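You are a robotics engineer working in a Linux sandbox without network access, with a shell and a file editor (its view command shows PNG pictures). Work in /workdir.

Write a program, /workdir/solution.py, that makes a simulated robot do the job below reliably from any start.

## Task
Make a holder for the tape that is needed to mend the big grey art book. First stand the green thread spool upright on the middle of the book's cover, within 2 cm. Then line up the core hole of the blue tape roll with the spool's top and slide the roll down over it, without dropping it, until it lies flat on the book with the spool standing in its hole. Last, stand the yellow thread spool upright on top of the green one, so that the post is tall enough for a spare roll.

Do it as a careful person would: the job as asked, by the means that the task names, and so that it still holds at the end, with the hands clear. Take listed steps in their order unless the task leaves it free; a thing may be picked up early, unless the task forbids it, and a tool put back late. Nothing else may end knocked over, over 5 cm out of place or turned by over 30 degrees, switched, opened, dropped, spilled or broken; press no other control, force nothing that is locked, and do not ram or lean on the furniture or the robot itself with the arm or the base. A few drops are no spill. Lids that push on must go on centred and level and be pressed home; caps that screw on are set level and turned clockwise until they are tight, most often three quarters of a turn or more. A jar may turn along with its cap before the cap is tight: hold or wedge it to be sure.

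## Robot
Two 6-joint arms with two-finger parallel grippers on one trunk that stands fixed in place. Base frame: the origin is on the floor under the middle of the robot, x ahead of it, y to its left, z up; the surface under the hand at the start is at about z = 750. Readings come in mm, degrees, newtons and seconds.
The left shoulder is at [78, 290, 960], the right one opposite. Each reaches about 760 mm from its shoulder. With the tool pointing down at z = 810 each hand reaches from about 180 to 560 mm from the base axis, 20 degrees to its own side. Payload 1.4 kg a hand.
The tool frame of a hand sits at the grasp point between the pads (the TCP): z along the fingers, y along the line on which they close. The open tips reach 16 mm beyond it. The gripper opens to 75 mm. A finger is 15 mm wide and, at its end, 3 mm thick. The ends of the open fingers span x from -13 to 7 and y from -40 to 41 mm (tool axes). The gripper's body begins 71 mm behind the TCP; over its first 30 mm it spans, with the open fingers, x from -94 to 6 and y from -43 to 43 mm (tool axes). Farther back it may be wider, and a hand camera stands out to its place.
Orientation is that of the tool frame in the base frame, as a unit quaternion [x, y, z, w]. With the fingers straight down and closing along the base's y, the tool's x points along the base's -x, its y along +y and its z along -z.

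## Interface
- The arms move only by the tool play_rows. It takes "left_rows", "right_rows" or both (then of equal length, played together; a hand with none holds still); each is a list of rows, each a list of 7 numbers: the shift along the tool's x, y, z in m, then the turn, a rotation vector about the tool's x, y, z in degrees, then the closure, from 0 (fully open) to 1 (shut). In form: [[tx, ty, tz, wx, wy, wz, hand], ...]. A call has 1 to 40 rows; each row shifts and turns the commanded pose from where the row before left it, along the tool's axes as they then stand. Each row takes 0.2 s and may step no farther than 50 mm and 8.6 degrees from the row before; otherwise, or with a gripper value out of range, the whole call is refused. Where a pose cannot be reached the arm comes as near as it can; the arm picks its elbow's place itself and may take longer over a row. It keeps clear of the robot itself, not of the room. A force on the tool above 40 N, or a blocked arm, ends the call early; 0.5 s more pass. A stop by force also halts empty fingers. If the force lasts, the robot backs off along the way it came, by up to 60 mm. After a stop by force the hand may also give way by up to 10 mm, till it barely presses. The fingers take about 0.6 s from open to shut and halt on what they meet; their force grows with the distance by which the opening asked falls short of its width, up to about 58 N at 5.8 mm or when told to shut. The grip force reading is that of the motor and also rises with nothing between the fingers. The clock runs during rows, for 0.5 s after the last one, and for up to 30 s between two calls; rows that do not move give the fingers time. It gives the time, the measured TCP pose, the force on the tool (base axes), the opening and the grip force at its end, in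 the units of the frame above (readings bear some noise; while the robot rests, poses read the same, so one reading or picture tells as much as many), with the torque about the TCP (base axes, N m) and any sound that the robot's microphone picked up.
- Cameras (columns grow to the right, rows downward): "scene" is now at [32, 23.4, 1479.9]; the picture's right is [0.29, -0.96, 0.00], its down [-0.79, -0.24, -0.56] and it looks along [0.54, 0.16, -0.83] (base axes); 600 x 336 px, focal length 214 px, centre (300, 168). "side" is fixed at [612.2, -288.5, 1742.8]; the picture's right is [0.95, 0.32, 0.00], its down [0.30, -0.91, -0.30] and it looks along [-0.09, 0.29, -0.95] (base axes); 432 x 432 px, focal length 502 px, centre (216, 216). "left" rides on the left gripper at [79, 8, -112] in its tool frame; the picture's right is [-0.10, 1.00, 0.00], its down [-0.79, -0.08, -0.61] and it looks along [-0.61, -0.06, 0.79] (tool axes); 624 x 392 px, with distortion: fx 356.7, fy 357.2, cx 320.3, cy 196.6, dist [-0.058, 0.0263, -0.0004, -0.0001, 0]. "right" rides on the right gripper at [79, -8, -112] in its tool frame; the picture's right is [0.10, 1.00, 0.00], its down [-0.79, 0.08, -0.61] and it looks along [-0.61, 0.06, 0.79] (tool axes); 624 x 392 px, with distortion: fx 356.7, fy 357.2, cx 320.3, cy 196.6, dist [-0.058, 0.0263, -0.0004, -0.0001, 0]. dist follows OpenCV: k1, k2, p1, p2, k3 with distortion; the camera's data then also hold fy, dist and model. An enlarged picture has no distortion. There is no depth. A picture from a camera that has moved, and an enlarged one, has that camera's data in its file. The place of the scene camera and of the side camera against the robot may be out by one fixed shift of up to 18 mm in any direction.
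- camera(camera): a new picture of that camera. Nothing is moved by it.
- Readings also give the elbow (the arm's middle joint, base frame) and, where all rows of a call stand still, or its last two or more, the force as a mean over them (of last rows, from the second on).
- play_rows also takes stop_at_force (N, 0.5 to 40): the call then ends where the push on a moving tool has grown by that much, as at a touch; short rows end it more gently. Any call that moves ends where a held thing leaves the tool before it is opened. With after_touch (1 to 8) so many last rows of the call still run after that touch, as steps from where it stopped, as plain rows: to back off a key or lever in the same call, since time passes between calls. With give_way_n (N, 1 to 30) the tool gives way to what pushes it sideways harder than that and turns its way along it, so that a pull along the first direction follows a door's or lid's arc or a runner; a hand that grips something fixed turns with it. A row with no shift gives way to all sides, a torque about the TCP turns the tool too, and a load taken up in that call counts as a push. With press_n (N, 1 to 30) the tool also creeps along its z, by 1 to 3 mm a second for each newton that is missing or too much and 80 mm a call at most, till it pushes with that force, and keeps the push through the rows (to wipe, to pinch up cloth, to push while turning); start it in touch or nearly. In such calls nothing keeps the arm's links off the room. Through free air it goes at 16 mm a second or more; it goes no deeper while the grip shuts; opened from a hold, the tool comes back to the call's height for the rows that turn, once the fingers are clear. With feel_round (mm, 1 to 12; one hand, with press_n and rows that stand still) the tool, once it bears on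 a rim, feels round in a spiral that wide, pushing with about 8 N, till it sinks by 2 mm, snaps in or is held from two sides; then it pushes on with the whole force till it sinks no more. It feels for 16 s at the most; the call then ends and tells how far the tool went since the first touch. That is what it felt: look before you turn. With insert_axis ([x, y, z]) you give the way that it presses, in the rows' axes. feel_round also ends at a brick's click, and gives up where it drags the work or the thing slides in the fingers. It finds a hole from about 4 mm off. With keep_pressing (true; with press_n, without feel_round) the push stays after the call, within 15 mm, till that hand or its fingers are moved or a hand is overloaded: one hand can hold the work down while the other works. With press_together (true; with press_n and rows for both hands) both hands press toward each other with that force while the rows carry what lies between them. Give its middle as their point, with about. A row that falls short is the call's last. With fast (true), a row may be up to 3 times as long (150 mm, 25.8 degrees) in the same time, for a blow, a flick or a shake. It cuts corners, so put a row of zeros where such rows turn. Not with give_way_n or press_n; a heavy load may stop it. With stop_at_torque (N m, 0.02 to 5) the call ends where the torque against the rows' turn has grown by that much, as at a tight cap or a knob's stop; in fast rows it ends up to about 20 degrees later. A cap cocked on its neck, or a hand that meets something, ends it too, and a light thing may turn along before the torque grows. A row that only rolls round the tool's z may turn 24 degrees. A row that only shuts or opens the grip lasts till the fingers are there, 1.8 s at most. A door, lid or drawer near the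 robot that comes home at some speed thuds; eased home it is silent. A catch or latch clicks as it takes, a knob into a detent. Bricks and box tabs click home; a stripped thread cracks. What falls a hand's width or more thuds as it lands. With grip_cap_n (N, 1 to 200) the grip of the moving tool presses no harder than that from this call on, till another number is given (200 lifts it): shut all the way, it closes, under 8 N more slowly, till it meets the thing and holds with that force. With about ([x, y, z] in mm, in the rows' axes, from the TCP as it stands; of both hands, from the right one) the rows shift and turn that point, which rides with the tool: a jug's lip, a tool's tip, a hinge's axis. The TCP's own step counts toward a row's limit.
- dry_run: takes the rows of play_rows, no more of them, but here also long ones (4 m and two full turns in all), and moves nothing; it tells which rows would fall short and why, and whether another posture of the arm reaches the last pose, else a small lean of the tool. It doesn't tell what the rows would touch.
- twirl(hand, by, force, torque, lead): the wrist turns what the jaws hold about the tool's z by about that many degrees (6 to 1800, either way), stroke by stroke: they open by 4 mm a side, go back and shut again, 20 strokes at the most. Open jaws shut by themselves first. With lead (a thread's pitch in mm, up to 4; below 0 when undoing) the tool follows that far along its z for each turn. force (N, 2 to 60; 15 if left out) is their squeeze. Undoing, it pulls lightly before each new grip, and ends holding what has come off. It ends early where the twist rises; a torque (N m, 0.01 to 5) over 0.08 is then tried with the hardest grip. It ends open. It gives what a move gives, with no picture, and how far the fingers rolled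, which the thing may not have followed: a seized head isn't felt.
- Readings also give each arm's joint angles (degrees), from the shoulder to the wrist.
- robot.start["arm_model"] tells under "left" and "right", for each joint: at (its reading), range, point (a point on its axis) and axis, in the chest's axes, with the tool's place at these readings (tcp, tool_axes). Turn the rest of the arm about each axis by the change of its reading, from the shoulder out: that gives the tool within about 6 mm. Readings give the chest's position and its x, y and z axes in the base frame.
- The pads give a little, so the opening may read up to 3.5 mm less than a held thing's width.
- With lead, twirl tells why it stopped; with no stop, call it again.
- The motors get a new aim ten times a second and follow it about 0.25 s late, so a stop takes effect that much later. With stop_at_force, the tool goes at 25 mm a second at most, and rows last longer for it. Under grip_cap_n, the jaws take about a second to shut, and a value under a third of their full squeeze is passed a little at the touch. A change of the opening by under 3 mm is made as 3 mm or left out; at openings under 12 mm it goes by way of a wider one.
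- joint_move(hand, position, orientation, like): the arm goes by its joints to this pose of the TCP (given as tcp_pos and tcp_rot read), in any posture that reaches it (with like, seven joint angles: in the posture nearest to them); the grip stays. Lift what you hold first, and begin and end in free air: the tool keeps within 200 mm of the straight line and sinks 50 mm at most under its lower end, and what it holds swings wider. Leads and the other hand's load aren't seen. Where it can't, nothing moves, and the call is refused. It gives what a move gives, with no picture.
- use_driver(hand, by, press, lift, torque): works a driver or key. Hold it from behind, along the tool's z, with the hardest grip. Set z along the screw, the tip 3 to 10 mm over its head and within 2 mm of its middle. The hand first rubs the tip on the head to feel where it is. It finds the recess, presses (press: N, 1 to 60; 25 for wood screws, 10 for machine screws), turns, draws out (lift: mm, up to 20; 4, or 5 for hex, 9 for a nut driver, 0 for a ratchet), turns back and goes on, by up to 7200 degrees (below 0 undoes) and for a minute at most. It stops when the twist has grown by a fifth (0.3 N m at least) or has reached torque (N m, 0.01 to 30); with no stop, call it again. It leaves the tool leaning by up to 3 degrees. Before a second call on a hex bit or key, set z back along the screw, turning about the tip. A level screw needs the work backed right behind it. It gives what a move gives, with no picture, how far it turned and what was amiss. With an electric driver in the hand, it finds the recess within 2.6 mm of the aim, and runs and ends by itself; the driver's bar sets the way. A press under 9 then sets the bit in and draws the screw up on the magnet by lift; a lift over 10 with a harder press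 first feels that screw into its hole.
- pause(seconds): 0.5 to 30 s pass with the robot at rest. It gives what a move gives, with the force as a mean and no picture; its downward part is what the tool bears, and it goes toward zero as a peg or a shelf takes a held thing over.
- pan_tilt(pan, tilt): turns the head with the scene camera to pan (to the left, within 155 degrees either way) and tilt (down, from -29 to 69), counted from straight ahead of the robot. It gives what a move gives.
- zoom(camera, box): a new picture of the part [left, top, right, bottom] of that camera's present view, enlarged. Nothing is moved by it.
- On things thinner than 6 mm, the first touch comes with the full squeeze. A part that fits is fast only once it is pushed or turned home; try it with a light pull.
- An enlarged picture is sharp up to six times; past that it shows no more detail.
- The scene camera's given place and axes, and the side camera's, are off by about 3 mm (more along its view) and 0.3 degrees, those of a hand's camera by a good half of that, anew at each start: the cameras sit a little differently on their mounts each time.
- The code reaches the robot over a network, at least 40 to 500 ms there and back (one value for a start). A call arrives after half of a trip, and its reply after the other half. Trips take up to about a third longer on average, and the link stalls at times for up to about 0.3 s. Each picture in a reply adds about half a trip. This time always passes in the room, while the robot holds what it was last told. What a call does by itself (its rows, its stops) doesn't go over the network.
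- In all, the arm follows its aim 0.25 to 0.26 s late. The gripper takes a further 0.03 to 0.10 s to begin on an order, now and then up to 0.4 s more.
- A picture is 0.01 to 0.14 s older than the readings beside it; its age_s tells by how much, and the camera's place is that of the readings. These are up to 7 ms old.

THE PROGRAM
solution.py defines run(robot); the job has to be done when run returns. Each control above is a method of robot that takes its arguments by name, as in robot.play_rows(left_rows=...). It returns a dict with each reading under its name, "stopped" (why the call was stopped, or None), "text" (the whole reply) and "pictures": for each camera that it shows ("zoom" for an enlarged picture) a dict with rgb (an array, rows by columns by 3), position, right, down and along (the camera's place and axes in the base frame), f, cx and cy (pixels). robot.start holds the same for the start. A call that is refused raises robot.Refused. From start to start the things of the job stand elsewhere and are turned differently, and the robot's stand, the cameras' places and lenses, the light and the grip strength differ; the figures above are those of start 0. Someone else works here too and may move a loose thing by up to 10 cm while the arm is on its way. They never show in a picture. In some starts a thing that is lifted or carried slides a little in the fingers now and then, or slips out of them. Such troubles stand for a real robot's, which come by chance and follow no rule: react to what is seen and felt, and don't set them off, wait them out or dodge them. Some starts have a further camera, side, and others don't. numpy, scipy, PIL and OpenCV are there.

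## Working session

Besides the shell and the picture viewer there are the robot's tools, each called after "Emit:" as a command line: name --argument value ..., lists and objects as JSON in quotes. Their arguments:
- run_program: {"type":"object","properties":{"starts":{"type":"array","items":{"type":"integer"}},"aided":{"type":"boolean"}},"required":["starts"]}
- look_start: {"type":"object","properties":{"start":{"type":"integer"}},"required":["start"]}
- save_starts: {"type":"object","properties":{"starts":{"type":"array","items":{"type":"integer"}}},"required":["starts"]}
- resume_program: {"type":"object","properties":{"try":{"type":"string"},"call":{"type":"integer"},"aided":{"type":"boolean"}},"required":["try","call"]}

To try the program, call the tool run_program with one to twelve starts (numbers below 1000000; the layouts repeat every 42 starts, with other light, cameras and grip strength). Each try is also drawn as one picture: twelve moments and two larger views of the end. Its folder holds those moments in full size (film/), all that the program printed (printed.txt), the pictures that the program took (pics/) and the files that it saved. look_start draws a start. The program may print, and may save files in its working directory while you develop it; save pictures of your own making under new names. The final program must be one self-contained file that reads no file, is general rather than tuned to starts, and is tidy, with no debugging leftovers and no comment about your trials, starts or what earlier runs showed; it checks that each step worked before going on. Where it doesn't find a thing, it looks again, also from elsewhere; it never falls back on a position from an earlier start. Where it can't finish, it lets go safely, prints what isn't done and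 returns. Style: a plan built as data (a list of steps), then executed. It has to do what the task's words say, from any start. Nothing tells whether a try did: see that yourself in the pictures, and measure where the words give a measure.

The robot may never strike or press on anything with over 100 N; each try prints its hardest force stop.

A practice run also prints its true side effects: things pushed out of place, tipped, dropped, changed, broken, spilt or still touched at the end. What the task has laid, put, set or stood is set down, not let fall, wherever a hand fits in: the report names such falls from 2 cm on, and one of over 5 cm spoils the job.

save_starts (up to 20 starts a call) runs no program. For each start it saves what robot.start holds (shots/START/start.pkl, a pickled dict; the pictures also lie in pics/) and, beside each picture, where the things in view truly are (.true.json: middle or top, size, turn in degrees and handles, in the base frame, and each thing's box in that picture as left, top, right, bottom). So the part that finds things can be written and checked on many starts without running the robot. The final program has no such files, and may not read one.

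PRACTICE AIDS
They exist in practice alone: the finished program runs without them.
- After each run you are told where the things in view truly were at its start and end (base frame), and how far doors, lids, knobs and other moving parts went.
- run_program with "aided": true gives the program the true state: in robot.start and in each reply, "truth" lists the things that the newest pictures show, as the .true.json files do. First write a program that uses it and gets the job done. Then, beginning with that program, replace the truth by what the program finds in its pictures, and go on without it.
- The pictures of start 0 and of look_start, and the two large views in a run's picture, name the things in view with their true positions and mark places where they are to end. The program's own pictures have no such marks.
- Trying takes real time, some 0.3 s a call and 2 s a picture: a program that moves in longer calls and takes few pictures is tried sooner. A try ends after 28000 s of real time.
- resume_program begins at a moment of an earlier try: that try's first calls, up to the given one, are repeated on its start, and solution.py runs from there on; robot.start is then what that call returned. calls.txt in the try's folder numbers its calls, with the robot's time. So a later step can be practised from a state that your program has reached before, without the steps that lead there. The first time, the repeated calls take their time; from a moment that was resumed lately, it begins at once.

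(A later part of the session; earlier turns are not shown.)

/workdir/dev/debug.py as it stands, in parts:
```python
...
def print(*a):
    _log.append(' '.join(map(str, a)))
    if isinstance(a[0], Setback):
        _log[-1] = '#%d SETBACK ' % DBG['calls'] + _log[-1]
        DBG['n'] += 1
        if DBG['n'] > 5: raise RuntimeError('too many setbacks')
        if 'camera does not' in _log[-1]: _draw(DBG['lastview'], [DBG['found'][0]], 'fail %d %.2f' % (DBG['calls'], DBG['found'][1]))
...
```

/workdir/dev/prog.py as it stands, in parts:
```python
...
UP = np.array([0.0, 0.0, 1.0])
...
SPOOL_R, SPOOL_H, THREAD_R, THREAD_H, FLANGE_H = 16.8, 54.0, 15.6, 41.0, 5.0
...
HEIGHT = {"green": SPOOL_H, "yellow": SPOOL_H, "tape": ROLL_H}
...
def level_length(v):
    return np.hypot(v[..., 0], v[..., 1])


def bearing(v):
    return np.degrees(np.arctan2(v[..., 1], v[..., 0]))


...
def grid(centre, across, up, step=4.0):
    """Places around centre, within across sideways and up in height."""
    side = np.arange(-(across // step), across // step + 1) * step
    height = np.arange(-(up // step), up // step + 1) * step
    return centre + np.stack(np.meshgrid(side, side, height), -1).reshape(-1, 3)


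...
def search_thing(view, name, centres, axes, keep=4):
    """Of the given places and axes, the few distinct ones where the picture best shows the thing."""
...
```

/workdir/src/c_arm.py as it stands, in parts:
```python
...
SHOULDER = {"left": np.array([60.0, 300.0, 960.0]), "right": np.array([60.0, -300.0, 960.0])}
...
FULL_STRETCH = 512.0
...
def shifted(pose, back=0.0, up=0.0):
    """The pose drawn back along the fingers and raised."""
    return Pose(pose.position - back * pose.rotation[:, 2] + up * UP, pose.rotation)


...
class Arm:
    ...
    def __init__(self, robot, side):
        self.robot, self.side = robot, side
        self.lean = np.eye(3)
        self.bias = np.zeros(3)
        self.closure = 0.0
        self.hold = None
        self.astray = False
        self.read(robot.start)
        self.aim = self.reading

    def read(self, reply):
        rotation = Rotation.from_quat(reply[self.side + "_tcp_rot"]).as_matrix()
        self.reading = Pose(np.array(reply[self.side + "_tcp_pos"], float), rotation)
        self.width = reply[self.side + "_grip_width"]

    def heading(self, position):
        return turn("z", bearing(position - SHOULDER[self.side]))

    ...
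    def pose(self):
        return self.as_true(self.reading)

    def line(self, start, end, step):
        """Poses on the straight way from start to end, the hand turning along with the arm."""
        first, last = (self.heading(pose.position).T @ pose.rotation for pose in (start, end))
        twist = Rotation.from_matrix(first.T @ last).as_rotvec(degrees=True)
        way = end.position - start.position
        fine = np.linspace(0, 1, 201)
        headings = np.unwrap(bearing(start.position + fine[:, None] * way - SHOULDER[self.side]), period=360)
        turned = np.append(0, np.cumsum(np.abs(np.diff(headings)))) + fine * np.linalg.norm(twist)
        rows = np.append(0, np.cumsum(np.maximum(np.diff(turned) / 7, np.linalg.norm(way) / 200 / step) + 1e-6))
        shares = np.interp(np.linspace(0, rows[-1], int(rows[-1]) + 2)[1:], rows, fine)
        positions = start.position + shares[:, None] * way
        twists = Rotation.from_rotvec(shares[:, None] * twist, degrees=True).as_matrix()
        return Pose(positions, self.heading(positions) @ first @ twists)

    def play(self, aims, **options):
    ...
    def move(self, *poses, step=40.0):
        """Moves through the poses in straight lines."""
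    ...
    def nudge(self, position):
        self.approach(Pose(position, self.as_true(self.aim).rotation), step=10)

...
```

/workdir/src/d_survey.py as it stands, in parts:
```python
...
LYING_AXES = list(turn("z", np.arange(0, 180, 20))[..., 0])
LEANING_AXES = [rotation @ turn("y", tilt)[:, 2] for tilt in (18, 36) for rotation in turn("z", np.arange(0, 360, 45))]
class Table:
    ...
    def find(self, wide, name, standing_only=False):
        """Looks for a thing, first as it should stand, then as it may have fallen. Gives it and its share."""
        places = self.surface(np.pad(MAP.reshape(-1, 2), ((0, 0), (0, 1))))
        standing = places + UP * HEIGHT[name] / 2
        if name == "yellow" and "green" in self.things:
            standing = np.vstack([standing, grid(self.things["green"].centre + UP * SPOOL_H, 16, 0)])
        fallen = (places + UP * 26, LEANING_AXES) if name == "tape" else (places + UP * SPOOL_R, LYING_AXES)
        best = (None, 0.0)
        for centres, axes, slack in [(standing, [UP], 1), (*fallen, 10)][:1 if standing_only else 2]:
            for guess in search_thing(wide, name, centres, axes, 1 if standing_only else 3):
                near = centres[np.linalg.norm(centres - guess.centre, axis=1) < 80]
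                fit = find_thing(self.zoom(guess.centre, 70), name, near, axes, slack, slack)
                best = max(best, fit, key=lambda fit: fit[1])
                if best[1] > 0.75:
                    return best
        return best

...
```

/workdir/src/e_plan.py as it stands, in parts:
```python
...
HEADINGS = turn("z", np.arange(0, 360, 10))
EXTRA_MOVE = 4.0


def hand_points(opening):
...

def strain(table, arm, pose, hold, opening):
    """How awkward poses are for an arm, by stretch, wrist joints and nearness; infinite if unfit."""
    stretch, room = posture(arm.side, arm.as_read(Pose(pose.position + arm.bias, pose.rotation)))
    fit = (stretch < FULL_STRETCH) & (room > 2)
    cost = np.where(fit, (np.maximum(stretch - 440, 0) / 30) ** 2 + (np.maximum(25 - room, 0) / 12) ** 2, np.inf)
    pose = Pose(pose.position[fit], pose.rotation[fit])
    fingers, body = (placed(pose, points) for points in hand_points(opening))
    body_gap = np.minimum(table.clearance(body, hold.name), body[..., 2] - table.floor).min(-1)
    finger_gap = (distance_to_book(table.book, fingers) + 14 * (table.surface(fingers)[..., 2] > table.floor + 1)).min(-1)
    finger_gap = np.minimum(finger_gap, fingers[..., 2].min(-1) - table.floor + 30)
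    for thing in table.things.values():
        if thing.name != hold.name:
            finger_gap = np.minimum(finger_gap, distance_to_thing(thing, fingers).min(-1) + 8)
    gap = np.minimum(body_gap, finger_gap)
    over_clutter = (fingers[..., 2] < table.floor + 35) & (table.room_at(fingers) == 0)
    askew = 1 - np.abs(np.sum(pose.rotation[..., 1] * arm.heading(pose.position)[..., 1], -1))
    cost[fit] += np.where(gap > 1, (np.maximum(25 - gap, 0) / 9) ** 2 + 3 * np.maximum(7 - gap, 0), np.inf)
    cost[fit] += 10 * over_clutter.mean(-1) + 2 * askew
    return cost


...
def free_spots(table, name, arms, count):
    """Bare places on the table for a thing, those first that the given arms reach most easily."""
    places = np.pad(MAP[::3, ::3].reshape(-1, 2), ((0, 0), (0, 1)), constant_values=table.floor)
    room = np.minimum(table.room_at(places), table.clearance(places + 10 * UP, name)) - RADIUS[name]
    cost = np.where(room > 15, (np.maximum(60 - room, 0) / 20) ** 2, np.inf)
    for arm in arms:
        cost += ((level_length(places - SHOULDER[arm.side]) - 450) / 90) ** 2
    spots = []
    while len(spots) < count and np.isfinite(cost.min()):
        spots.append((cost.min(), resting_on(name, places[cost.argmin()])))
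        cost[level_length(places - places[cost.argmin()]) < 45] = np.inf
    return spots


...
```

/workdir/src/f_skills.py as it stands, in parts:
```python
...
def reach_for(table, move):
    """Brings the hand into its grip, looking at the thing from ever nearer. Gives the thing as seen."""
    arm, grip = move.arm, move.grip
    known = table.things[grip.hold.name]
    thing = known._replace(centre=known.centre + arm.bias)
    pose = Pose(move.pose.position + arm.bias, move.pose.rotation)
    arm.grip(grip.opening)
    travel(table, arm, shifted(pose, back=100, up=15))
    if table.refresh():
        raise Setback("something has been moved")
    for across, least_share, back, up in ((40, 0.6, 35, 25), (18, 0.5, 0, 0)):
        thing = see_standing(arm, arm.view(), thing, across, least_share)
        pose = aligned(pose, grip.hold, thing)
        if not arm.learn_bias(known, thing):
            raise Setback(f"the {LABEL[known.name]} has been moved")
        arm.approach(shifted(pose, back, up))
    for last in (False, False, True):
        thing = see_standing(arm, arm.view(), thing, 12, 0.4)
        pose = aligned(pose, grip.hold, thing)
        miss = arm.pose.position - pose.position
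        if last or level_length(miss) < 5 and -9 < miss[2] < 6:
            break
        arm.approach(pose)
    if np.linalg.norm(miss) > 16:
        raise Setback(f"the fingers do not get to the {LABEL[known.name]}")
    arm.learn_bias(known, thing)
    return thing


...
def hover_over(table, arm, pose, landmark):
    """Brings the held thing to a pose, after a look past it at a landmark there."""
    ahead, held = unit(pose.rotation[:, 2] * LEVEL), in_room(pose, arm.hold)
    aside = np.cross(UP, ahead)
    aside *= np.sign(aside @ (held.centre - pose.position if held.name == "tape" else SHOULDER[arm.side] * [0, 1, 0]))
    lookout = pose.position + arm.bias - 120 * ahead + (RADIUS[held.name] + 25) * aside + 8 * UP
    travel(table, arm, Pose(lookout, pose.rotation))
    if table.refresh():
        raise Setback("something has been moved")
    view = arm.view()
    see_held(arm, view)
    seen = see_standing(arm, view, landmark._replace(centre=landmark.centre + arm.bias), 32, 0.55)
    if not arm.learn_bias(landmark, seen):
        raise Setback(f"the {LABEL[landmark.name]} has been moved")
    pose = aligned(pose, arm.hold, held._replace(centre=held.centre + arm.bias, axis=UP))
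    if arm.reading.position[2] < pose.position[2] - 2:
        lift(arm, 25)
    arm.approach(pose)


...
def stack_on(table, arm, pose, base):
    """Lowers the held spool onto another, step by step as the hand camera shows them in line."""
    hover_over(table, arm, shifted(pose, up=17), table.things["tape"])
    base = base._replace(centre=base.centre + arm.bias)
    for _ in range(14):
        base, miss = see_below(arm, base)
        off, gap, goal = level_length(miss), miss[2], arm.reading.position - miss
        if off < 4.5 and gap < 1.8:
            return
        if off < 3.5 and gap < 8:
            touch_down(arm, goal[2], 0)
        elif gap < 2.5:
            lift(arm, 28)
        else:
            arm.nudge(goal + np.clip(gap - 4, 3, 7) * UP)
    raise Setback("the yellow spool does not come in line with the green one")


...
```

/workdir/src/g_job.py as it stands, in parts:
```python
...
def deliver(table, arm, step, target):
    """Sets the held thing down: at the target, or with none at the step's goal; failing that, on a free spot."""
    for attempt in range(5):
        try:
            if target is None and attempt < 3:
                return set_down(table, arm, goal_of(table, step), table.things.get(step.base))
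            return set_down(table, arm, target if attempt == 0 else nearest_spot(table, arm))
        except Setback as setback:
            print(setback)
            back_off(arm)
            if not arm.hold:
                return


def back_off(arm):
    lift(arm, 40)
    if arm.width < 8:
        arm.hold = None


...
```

```bash
cd /workdir; python3 - <<'E'
p='src/c_arm.py'; s=open(p).read()
s=s.replace('''        """Poses on the straight way from start to end, the hand turning along with the arm."""''','''        """Poses on the straight way from start to end, bent round the shoulder, the hand turning with the arm."""''')
a=s.index("        way = end.position - start.position"); b=s.index("        twists = ")
s=s[:a]+'''        fine = np.linspace(0, 1, 201)
        way = start.position + fine[:, None] * (end.position - start.position) - SHOULDER[self.side]
        radii = level_length(way)
        way[:, :2] *= np.maximum(min(radii[0], radii[-1], 330) / radii, 1)[:, None]
        turned = np.abs(np.diff(np.unwrap(bearing(way), period=360))) + np.linalg.norm(twist) / 200
        rows = np.append(0, np.cumsum(np.maximum(turned / 7, np.linalg.norm(np.diff(way, axis=0), axis=1) / step) + 1e-6))
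        shares = np.interp(np.linspace(0, rows[-1], int(rows[-1]) + 2)[1:], rows, fine)
        positions = SHOULDER[self.side] + np.stack([np.interp(shares, fine, part) for part in way.T], -1)
'''+s[b:]
s=s.replace('''        self.astray = False
        self.read(robot.start)''','''        self.astray = False
        self.failed_poses = []
        self.read(robot.start)''')
open(p,'w').write(s)

p='src/e_plan.py'; s=open(p).read()
s=s.replace('''    fit = (stretch < FULL_STRETCH) & (room > 2)
    cost = np.where(fit, (np.maximum(stretch - 440, 0) / 30) ** 2 + (np.maximum(25 - room, 0) / 12) ** 2, np.inf)
''','''    tucked = level_length(pose.position + pose.rotation @ [101, 0, -123 - LOOKOUT] - SHOULDER[arm.side])
    fit = (stretch < FULL_STRETCH) & (room > 2) & (tucked > 130)
    cost = np.where(fit, excess(stretch - 440, 30) + excess(25 - room, 12) + excess(175 - tucked, 20), np.inf)
    for failed in arm.failed_poses:
        alike = pose.rotation[..., 2] @ failed.rotation[:, 2] > np.cos(np.radians(12))
        cost += 3 * alike * (np.linalg.norm(pose.position - failed.position, axis=-1) < 25)
''')
s=s.replace("(np.maximum(25 - gap, 0) / 9) ** 2","excess(25 - gap, 9)").replace("(np.maximum(60 - room, 0) / 20) ** 2","excess(60 - room, 20)")
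s=s.replace('''def strain(''','''def excess(value, scale):
    return (np.maximum(value, 0) / scale) ** 2


def strain(''')
s=s.replace("EXTRA_MOVE = 4.0\n","EXTRA_MOVE = 4.0\nLOOKOUT = 100.0\n")
open(p,'w').write(s)

p='src/f_skills.py'; s=open(p).read()
s=s.replace("shifted(pose, back=100, up=15)","shifted(pose, back=LOOKOUT, up=15)")
s=s.replace("- 120 * ahead","- LOOKOUT * ahead")
s=s.replace('''        off, gap, goal = level_length(miss), miss[2], arm.reading.position - miss
        if off < 4.5 and gap < 1.8:
            return
        if off < 3.5 and gap < 8:''','''        off, gap, goal = level_length(miss), miss[2], arm.reading.position - miss
        if off < 6.5 and gap < 2.5:
            return
        if off < 4 and gap < 8:''')
s=s.replace("arm.nudge(goal + np.clip(gap - 4, 3, 7) * UP)","arm.nudge(goal + arm.heading(goal) @ [-1.5, 0, np.clip(gap - 4, 3, 7)])")
open(p,'w').write(s)

p='src/d_survey.py'; s=open(p).read()
a=s.index("        standing = places + UP"); b=s.index("            for guess in search_thing(wide, name, centres")
s=s[:a]+'''        ways = [(places + UP * HEIGHT[name] / 2, [UP], 1)]
        if name == "yellow" and "green" in self.things:
            ways.insert(0, (grid(self.things["green"].centre + UP * SPOOL_H, 16, 0), [UP], 1))
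        if not standing_only:
            ways.append((places + UP * 26, LEANING_AXES, 10) if name == "tape" else (places + UP * SPOOL_R, LYING_AXES, 10))
        best = (None, 0.0)
        for centres, axes, slack in ways:
'''+s[b:]
open(p,'w').write(s)

p='src/g_job.py'; s=open(p).read()
s=s.replace('''    except Setback as setback:
        print(setback)
        back_off(move.arm)
    if move.arm.hold:
        deliver''','''    except Setback as setback:
        print(setback)
        move.arm.failed_poses.append(move.pose)
        back_off(move.arm)
    if move.arm.hold:
        deliver''')
open(p,'w').write(s)
E
dev/build.sh; cd dev; python3 t4.py | cut -c1-140
```

```text
0 | gL c1 p49 d381 | tR c7 p45 d452> tL c2 p48 d312 | yL c1 p53 d408 1s
1 | gL c2 p53 d462 | tR c13 p51 d507> tL c2 p45 d353 | yR c5 p41 d309> yL c1 p49 d297 3s
2 | gL c1 p49 d455 | tR c12 p48 d511> tL c2 p41 d399 | yR c4 p41 d439> yL c0 p49 d296 3s
3 | gL c2 p49 d451 | tHR c20 p50 d496> tR c12 p45 d447> tL c6 p48 d451 | yL c1 p53 d422 3s
4 | gL c1 p41 d441 | yR c0 p41 d314> tHR c15 p51 d491> tR c8 p46 d446> tL c3 p48 d461 | yL c0 p41 d393 6s
5 | gL c2 p49 d472 | tR c11 p48 d507> tL c1 p41 d372 | yR c4 p41 d384> yL c0 p45 d302 3s
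6 | gR c4 p53 d371 | tR c6 p51 d352 | yL c1 p53 d451 1s
7 | gL c3 p53 d485 | tR c14 p51 d512> tL c1 p41 d435 | yR c4 p41 d403> yL c0 p45 d311 3s
8 | gR c2 p53 d275 | tR c3 p48 d461 | yR c2 p53 d262 0s
9 | gR c4 p53 d267 | tHR c18 p58 d493> tR c5 p51 d436 | yR c4 p53 d231 1s
10 | gL c1 p36 d400 | tR c3 p48 d452 | yL c1 p41 d450 0s
11 | gL c1 p49 d460 | tR c8 p48 d470> tL c2 p45 d391 | yL c4 p53 d492 2s
12 | gL c1 p49 d440 | tR c9 p48 d486> tL c2 p45 d348 | yL c3 p53 d479 3s
13 | gL c7 p53 d456 | yR c0 p45 d439> tHR c26 p58 d493> tR c14 p45 d449> tL c9 p51 d441 | yL c8 p56 d312 7s
14 | gL c2 p53 d312 | tR c10 p48 d485> tL c3 p48 d354 | yR c6 p41 d389> yL c2 p53 d311 2s
15 | gL c4 p53 d483 | tR c13 p51 d506> tL c1 p41 d407 | yR c4 p41 d396> yL c0 p41 d342 3s
16 | gR c1 p45 d203 | tR c4 p48 d479 | yR c1 p49 d231 0s
17 | gR c20 p53 d477> gL c8 p53 d321 | tR c17 p48 d486> tL c10 p51 d362 | yL c11 p56 d481 10s
18 | gR c0 p45 d231 | tR c2 p41 d284 | yR c1 p49 d176 0s
19 | gR c8 p45 d456> gL c2 p53 d397 | tR c10 p48 d453> tL c3 p48 d443 | yL c6 p53 d504 3s
20 | gL c2 p45 d425 | tR c10 p48 d494> tL c2 p45 d417 | yL c1 p53 d453 3s
21 | gR c15 p56 d506> gL c0 p41 d368 | tR c13 p51 d504> tL c1 p41 d371 | yL c0 p45 d440 4s
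22 | gL c0 p41 d322 | tHL c18 p58 d506> tL c2 p45 d450 | yL c0 p45 d448 1s
23 | gL c3 p53 d395 | tHR c20 p54 d484> tR c10 p48 d450> tL c5 p48 d415 | yR c8 p41 d355> yL c3 p53 d312 5s
24 | gL c3 p53 d477 | tR c6 p45 d448> tL c1 p41 d337 | yL c0 p41 d450 1s
25 | gR c9 p53 d492> gL c1 p49 d364 | tHR c17 p54 d498> tR c7 p45 d449> tL c2 p48 d440 | yR c5 p41 d416> yL c1 p53 d351 5s
26 | gL c8 p53 d320 | tHR c24 p54 d477> tR c14 p48 d451> tL c9 p51 d362 | yL c9 p56 d460 7s
27 | gL c0 p45 d439 | tR c9 p48 d493> tL c1 p41 d397 | yL c1 p49 d460 3s
28 | gL c2 p53 d462 | tR c12 p48 d508> tL c2 p45 d367 | yR c5 p41 d403> yL c1 p53 d284 4s
29 | gL c0 p41 d394 | tR c7 p48 d456> tL c1 p41 d384 | yL c0 p41 d426 1s
30 | gL c0 p45 d434 | tR c6 p48 d450> tL c2 p41 d356 | yR c4 p41 d294> yL c0 p49 d297 1s
31 | gL c0 p45 d446 | tHR c16 p54 d483> tR c6 p45 d449> tL c1 p41 d414 | yR c4 p41 d447> yL c0 p41 d369 3s
32 | gL c2 p45 d460 | tR c12 p51 d507 | yL c1 p49 d456 2s
33 | gL c0 p41 d375 | tHL c10 p50 d498> tL c2 p45 d452 | yL c1 p53 d458 1s
34 | gR c5 p53 d326 | tHR c14 p50 d493> tR c6 p51 d437 | yR c5 p41 d431> yL c1 p49 d409 3s
35 | gR c6 p53 d218 | tHR c24 p58 d511> tR c8 p51 d452 | yR c7 p56 d305 5s
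36 | gR c0 p36 d382 | tHR c16 p58 d501> tR c2 p45 d452 | yR c0 p41 d437 1s
37 | gR c0 p41 d240 | tR c1 p41 d259 | yR c1 p45 d190 0s
38 | gL c0 p41 d425 | tR c8 p48 d483> tL c1 p41 d321 | yL c4 p53 d490 1s
39 | gL c5 p53 d472 | NONE | yR c10 p41 d345> yL c5 p56 d450 2s
40 | gL c1 p41 d325 | tL c4 p48 d482 | yL c0 p45 d418 0s
41 | gL c3 p53 d469 | tR c7 p45 d438> tL c2 p48 d304 | yL c4 p53 d490 1s
```

```bash
cd /workdir && wc -l src/*.py && cat dev/build.sh && cat src/a_head.py src/c_arm.py
```

```text
  104 src/a_head.py
  341 src/b_vision.py
  185 src/c_arm.py
  147 src/d_survey.py
  206 src/e_plan.py
  212 src/f_skills.py
  108 src/g_job.py
 1303 total
#!/bin/sh
cd /workdir; cat src/[a-z]_*.py > dev/prog.py
if [ "$1" = final ]; then cp dev/prog.py solution.py; else cat dev/prog.py dev/debug.py $1 > solution.py; fi
"""Builds a tape holder on the art book: green spool, tape roll over it, yellow spool on top.

The head camera surveys the table, the hand cameras guide each grasp and each placing, and a
thing that no single arm can both take and place is passed on by way of a free spot on the table.
Lengths are in mm and angles in degrees, in the robot's base frame.
"""
import copy
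from collections import namedtuple

import cv2
import numpy as np
from scipy.ndimage import gaussian_filter1d
from scipy.optimize import least_squares
from scipy.spatial.transform import Rotation

UP = np.array([0.0, 0.0, 1.0])
LEVEL = np.array([1.0, 1.0, 0.0])
TABLE_Z = 750.0
BOOK_SIZE = np.array([260.0, 300.0, 36.0])
SPOOL_R, SPOOL_H, THREAD_R, THREAD_H, FLANGE_H = 16.8, 54.0, 15.6, 41.0, 5.0
ROLL_R, ROLL_H, CORE_R, HOLE_R = 56.0, 25.0, 41.2, 38.0
HEIGHT = {"green": SPOOL_H, "yellow": SPOOL_H, "tape": ROLL_H}
RADIUS = {"green": SPOOL_R, "yellow": SPOOL_R, "tape": ROLL_R}
LABEL = {"green": "green spool", "yellow": "yellow spool", "tape": "tape roll"}

Thing = namedtuple("Thing", "name centre axis")
Pose = namedtuple("Pose", "position rotation")


class Setback(Exception):
    """An attempt did not go as planned; the table has to be looked at again."""


# ---------------------------------------------------------------- geometry

def unit(v):
    return v / np.maximum(np.linalg.norm(v, axis=-1, keepdims=True), 1e-9)


def level_length(v):
    return np.hypot(v[..., 0], v[..., 1])


def bearing(v):
    return np.degrees(np.arctan2(v[..., 1], v[..., 0]))


def angle_between(a, b):
    return np.degrees(np.arccos(np.clip(unit(a) @ unit(b), -1, 1)))


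def ramp(value, low, high):
    return np.clip((value - low) / (high - low), 0, 1)


def turn(axis, degrees):
    """Rotation matrices about "x", "y" or "z", one for each angle."""
    vectors = np.multiply.outer(np.radians(degrees), np.eye(3)["xyz".index(axis)])
    return Rotation.from_rotvec(vectors.reshape(-1, 3)).as_matrix().reshape(np.shape(degrees) + (3, 3))


def swing(source, target):
    """The shortest rotation that takes one direction to another."""
    normal = np.cross(source, target)
    normal = unit(normal) if np.linalg.norm(normal) > 1e-9 else np.array([0.0, 1.0, 0.0])
    return Rotation.from_rotvec(normal * angle_between(source, target), degrees=True).as_matrix()


def grid(centre, across, up, step=4.0):
    """Places around centre, within across sideways and up in height."""
    side = np.arange(-(across // step), across // step + 1) * step
    height = np.arange(-(up // step), up // step + 1) * step
    return centre + np.stack(np.meshgrid(side, side, height), -1).reshape(-1, 3)


def is_upright(thing, within=8.0):
    return abs(thing.axis[2]) > np.cos(np.radians(within))


def end_of(thing, side):
    """The middle of a thing's upper (1) or lower (-1) end."""
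    return thing.centre + side * np.sign(thing.axis[2]) * thing.axis * HEIGHT[thing.name] / 2


def resting_on(name, place):
    """The thing as it stands upright, or lies flat, with the middle of its foot at place."""
    return Thing(name, place + UP * HEIGHT[name] / 2, UP)


def distance_to_thing(thing, points):
    offset = points - thing.centre
    along = offset @ thing.axis
    across = np.sqrt(np.maximum(np.sum(offset ** 2, -1) - along ** 2, 0))
    beyond = np.stack([across - RADIUS[thing.name], np.abs(along) - HEIGHT[thing.name] / 2], -1)
    return np.linalg.norm(np.maximum(beyond, 0), axis=-1) + np.minimum(beyond.max(-1), 0)


def distance_to_book(book, points):
    """The book's pose is the middle of its cover and its yaw: (x, y, z, yaw)."""
    local = (points - book[:3]) @ turn("z", book[3])
    beyond = np.concatenate([np.abs(local[..., :2]) - BOOK_SIZE[:2] / 2, local[..., 2:]], -1)
    return np.linalg.norm(np.maximum(beyond, 0), axis=-1) + np.minimum(beyond.max(-1), 0)


# ---------------------------------------------------------------- arms

SHOULDER = {"left": np.array([60.0, 300.0, 960.0]), "right": np.array([60.0, -300.0, 960.0])}
FINGERS_DOWN = np.diag([-1.0, 1.0, -1.0])
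FULL_OPENING = 75.0
FULL_STRETCH = 512.0


def posture(side, pose):
    """How far an arm is stretched in a pose, and the least room left in its wrist joints."""
    wrist = pose.position - 166.6 * pose.rotation[..., 2] - 44 * pose.rotation[..., 0] - SHOULDER[side]
    local = turn("z", -bearing(wrist)) @ pose.rotation
    pitch = np.arctan2(local[..., 0, 2], -local[..., 2, 2])
    sway = np.degrees(np.arcsin(np.clip(local[..., 1, 2], -1, 1)))
    out = level_length(wrist) - 20 - 73.8 * np.sin(pitch)
    rise = wrist[..., 2] + 73.8 * np.cos(pitch)
    stretch, upper, lower = np.hypot(out, rise), 264.0, 252.2
    elbow = np.arccos(np.clip((stretch ** 2 - upper ** 2 - lower ** 2) / (2 * upper * lower), -1, 1))
    lift = np.arctan2(out, rise) - np.arctan2(lower * np.sin(elbow), upper + lower * np.cos(elbow))
    bend = 166.2 - np.degrees(pitch + lift + elbow)
    unrolled = turn("y", -np.degrees(pitch)) @ turn("x", sway) @ FINGERS_DOWN
    roll = bearing((unrolled.swapaxes(-1, -2) @ local)[..., 0])
    room = np.min([88 - np.abs(bend), 88 - np.abs(sway), 118 - np.abs(roll), (out - 60) / 3], 0)
    return stretch, room


def shifted(pose, back=0.0, up=0.0):
    """The pose drawn back along the fingers and raised."""
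    return Pose(pose.position - back * pose.rotation[:, 2] + up * UP, pose.rotation)


def in_tool(pose, thing):
    return Thing(thing.name, (thing.centre - pose.position) @ pose.rotation, thing.axis @ pose.rotation)


def in_room(pose, hold):
    return Thing(hold.name, pose.position + pose.rotation @ hold.centre, pose.rotation @ hold.axis)


def aligned(pose, hold, thing):
    """The pose, turned as little as may be, in which the hold coincides with the thing."""
    axis = pose.rotation @ hold.axis
    rotation = swing(axis, thing.axis * np.sign(axis @ thing.axis)) @ pose.rotation
    return Pose(thing.centre - rotation @ hold.centre, rotation)


class Arm:
    """One arm with its gripper and its hand camera.

    The hand leans a few degrees from its reading. That lean is measured on things that stand
    level, and all poses that go in and out of this class are corrected for it.
    """

    def __init__(self, robot, side):
        self.robot, self.side = robot, side
        self.lean = np.eye(3)
        self.bias = np.zeros(3)
        self.closure = 0.0
        self.hold = None
        self.astray = False
        self.failed_poses = []
        self.read(robot.start)
        self.aim = self.reading

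    def read(self, reply):
        rotation = Rotation.from_quat(reply[self.side + "_tcp_rot"]).as_matrix()
        self.reading = Pose(np.array(reply[self.side + "_tcp_pos"], float), rotation)
        self.width = reply[self.side + "_grip_width"]

    def heading(self, position):
        return turn("z", bearing(position - SHOULDER[self.side]))

    def levelling(self, position):
        """The rotation from the read to the true hand, for the hand at this position."""
        heading = self.heading(position)
        return heading @ self.lean @ heading.swapaxes(-1, -2)

    def as_true(self, pose):
        return Pose(pose.position, self.levelling(pose.position) @ pose.rotation)

    def as_read(self, pose):
        return Pose(pose.position, self.levelling(pose.position).swapaxes(-1, -2) @ pose.rotation)

    @property
    def pose(self):
        return self.as_true(self.reading)

    def line(self, start, end, step):
        """Poses on the straight way from start to end, bent round the shoulder, the hand turning with the arm."""
        first, last = (self.heading(pose.position).T @ pose.rotation for pose in (start, end))
        twist = Rotation.from_matrix(first.T @ last).as_rotvec(degrees=True)
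        fine = np.linspace(0, 1, 201)
        way = start.position + fine[:, None] * (end.position - start.position) - SHOULDER[self.side]
        radii = level_length(way)
        way[:, :2] *= np.maximum(min(radii[0], radii[-1], 330) / radii, 1)[:, None]
        turned = np.abs(np.diff(np.unwrap(bearing(way), period=360))) + np.linalg.norm(twist) / 200
        rows = np.append(0, np.cumsum(np.maximum(turned / 7, np.linalg.norm(np.diff(way, axis=0), axis=1) / step) + 1e-6))
        shares = np.interp(np.linspace(0, rows[-1], int(rows[-1]) + 2)[1:], rows, fine)
        positions = SHOULDER[self.side] + np.stack([np.interp(shares, fine, part) for part in way.T], -1)
        twists = Rotation.from_rotvec(shares[:, None] * twist, degrees=True).as_matrix()
        return Pose(positions, self.heading(positions) @ first @ twists)

    def play(self, aims, **options):
        """Plays one row for each aim. Gives why the arm was stopped, or None."""
        for first in range(0, len(aims), 40):
            rows = []
            for aim in aims[first:first + 40]:
                shift = (aim.position - self.aim.position) @ self.aim.rotation / 1000
                twist = Rotation.from_matrix(self.aim.rotation.T @ aim.rotation).as_rotvec(degrees=True)
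                rows.append([*shift.tolist(), *twist.tolist(), self.closure])
                self.aim = aim
            reply = self.robot.play_rows(**{self.side + "_rows": rows}, **options)
            self.read(reply)
            self.astray |= any("out of reach" in key for key in reply)
            if reply["stopped"]:
                self.aim, self.astray = self.reading, True
                return reply["stopped"]
        return None

    def move(self, *poses, step=40.0):
        """Moves through the poses in straight lines."""
        aims, start = [], self.aim
        for end in map(self.as_read, poses):
            aims += [Pose(*aim) for aim in zip(*self.line(start, end, step))]
            start = end
        stopped = self.play(aims)
        if stopped:
            raise Setback(f"the {self.side} arm was stopped: {stopped}")

    def approach(self, pose, step=15.0):
        """Moves a short way on and down, allowing for how far the soft arm trails its aim."""
        trail = self.aim.position - self.reading.position
        position = pose.position + np.clip(trail, [-8, -8, -8], [8, 8, 0])
        if pose.position[2] < self.reading.position[2] + 6:
            position[2] = min(position[2], self.aim.position[2])
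        self.move(Pose(position, pose.rotation), step=step)

    def nudge(self, position):
        self.approach(Pose(position, self.as_true(self.aim).rotation), step=10)

    def grip(self, opening):
        self.closure = float(np.clip(1 - opening / FULL_OPENING, 0, 1))
        self.play([self.aim] * 2)

    def view(self):
        """A picture from the hand camera, with its place corrected for the lean."""
        view = View(self.robot.camera(camera=self.side)["pictures"][self.side])
        view.rotate(self.levelling(self.reading.position), self.reading.position)
        return view

    def learn_lean(self, view, thing):
        """Levels the hand's frame on a thing that stands upright; gives the thing in that frame."""
        fix, pivot = swing(thing.axis, UP), self.reading.position
        heading = self.heading(pivot)
        self.lean = heading.T @ fix @ heading @ self.lean
        view.rotate(fix, pivot)
        return Thing(thing.name, pivot + fix @ (thing.centre - pivot), UP)

    def learn_bias(self, by_head, by_hand):
        """Notes how the hand's frame is shifted against the head's, unless the thing must have been moved."""
        bias = by_hand.centre - by_head.centre
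        if level_length(bias) < 34:
            self.bias = bias
        return self.bias is bias

    def rest_pose(self):
        outward = np.sign(SHOULDER[self.side][1])
        return Pose(np.array([200, 520 * outward, 1000.0]), turn("z", 50 * outward) @ turn("y", -10) @ FINGERS_DOWN)

    def is_resting(self):
        return np.linalg.norm(self.aim.position - self.rest_pose().position) < 20

    def rest(self):
        """Goes up and out to the side, clear of the table and of the head camera's view."""
        if self.is_resting():
            return
        now, rest = self.as_true(self.aim), self.rest_pose()
        self.move(shifted(now, up=max(930 - now.position[2], 0)), rest)
        if self.astray:
            self.aim, self.astray = self.as_read(rest), False
            orientation = Rotation.from_matrix(self.aim.rotation).as_quat()
            self.read(self.robot.joint_move(hand=self.side, position=rest.position.tolist(),
                                            orientation=orientation.tolist()))
```

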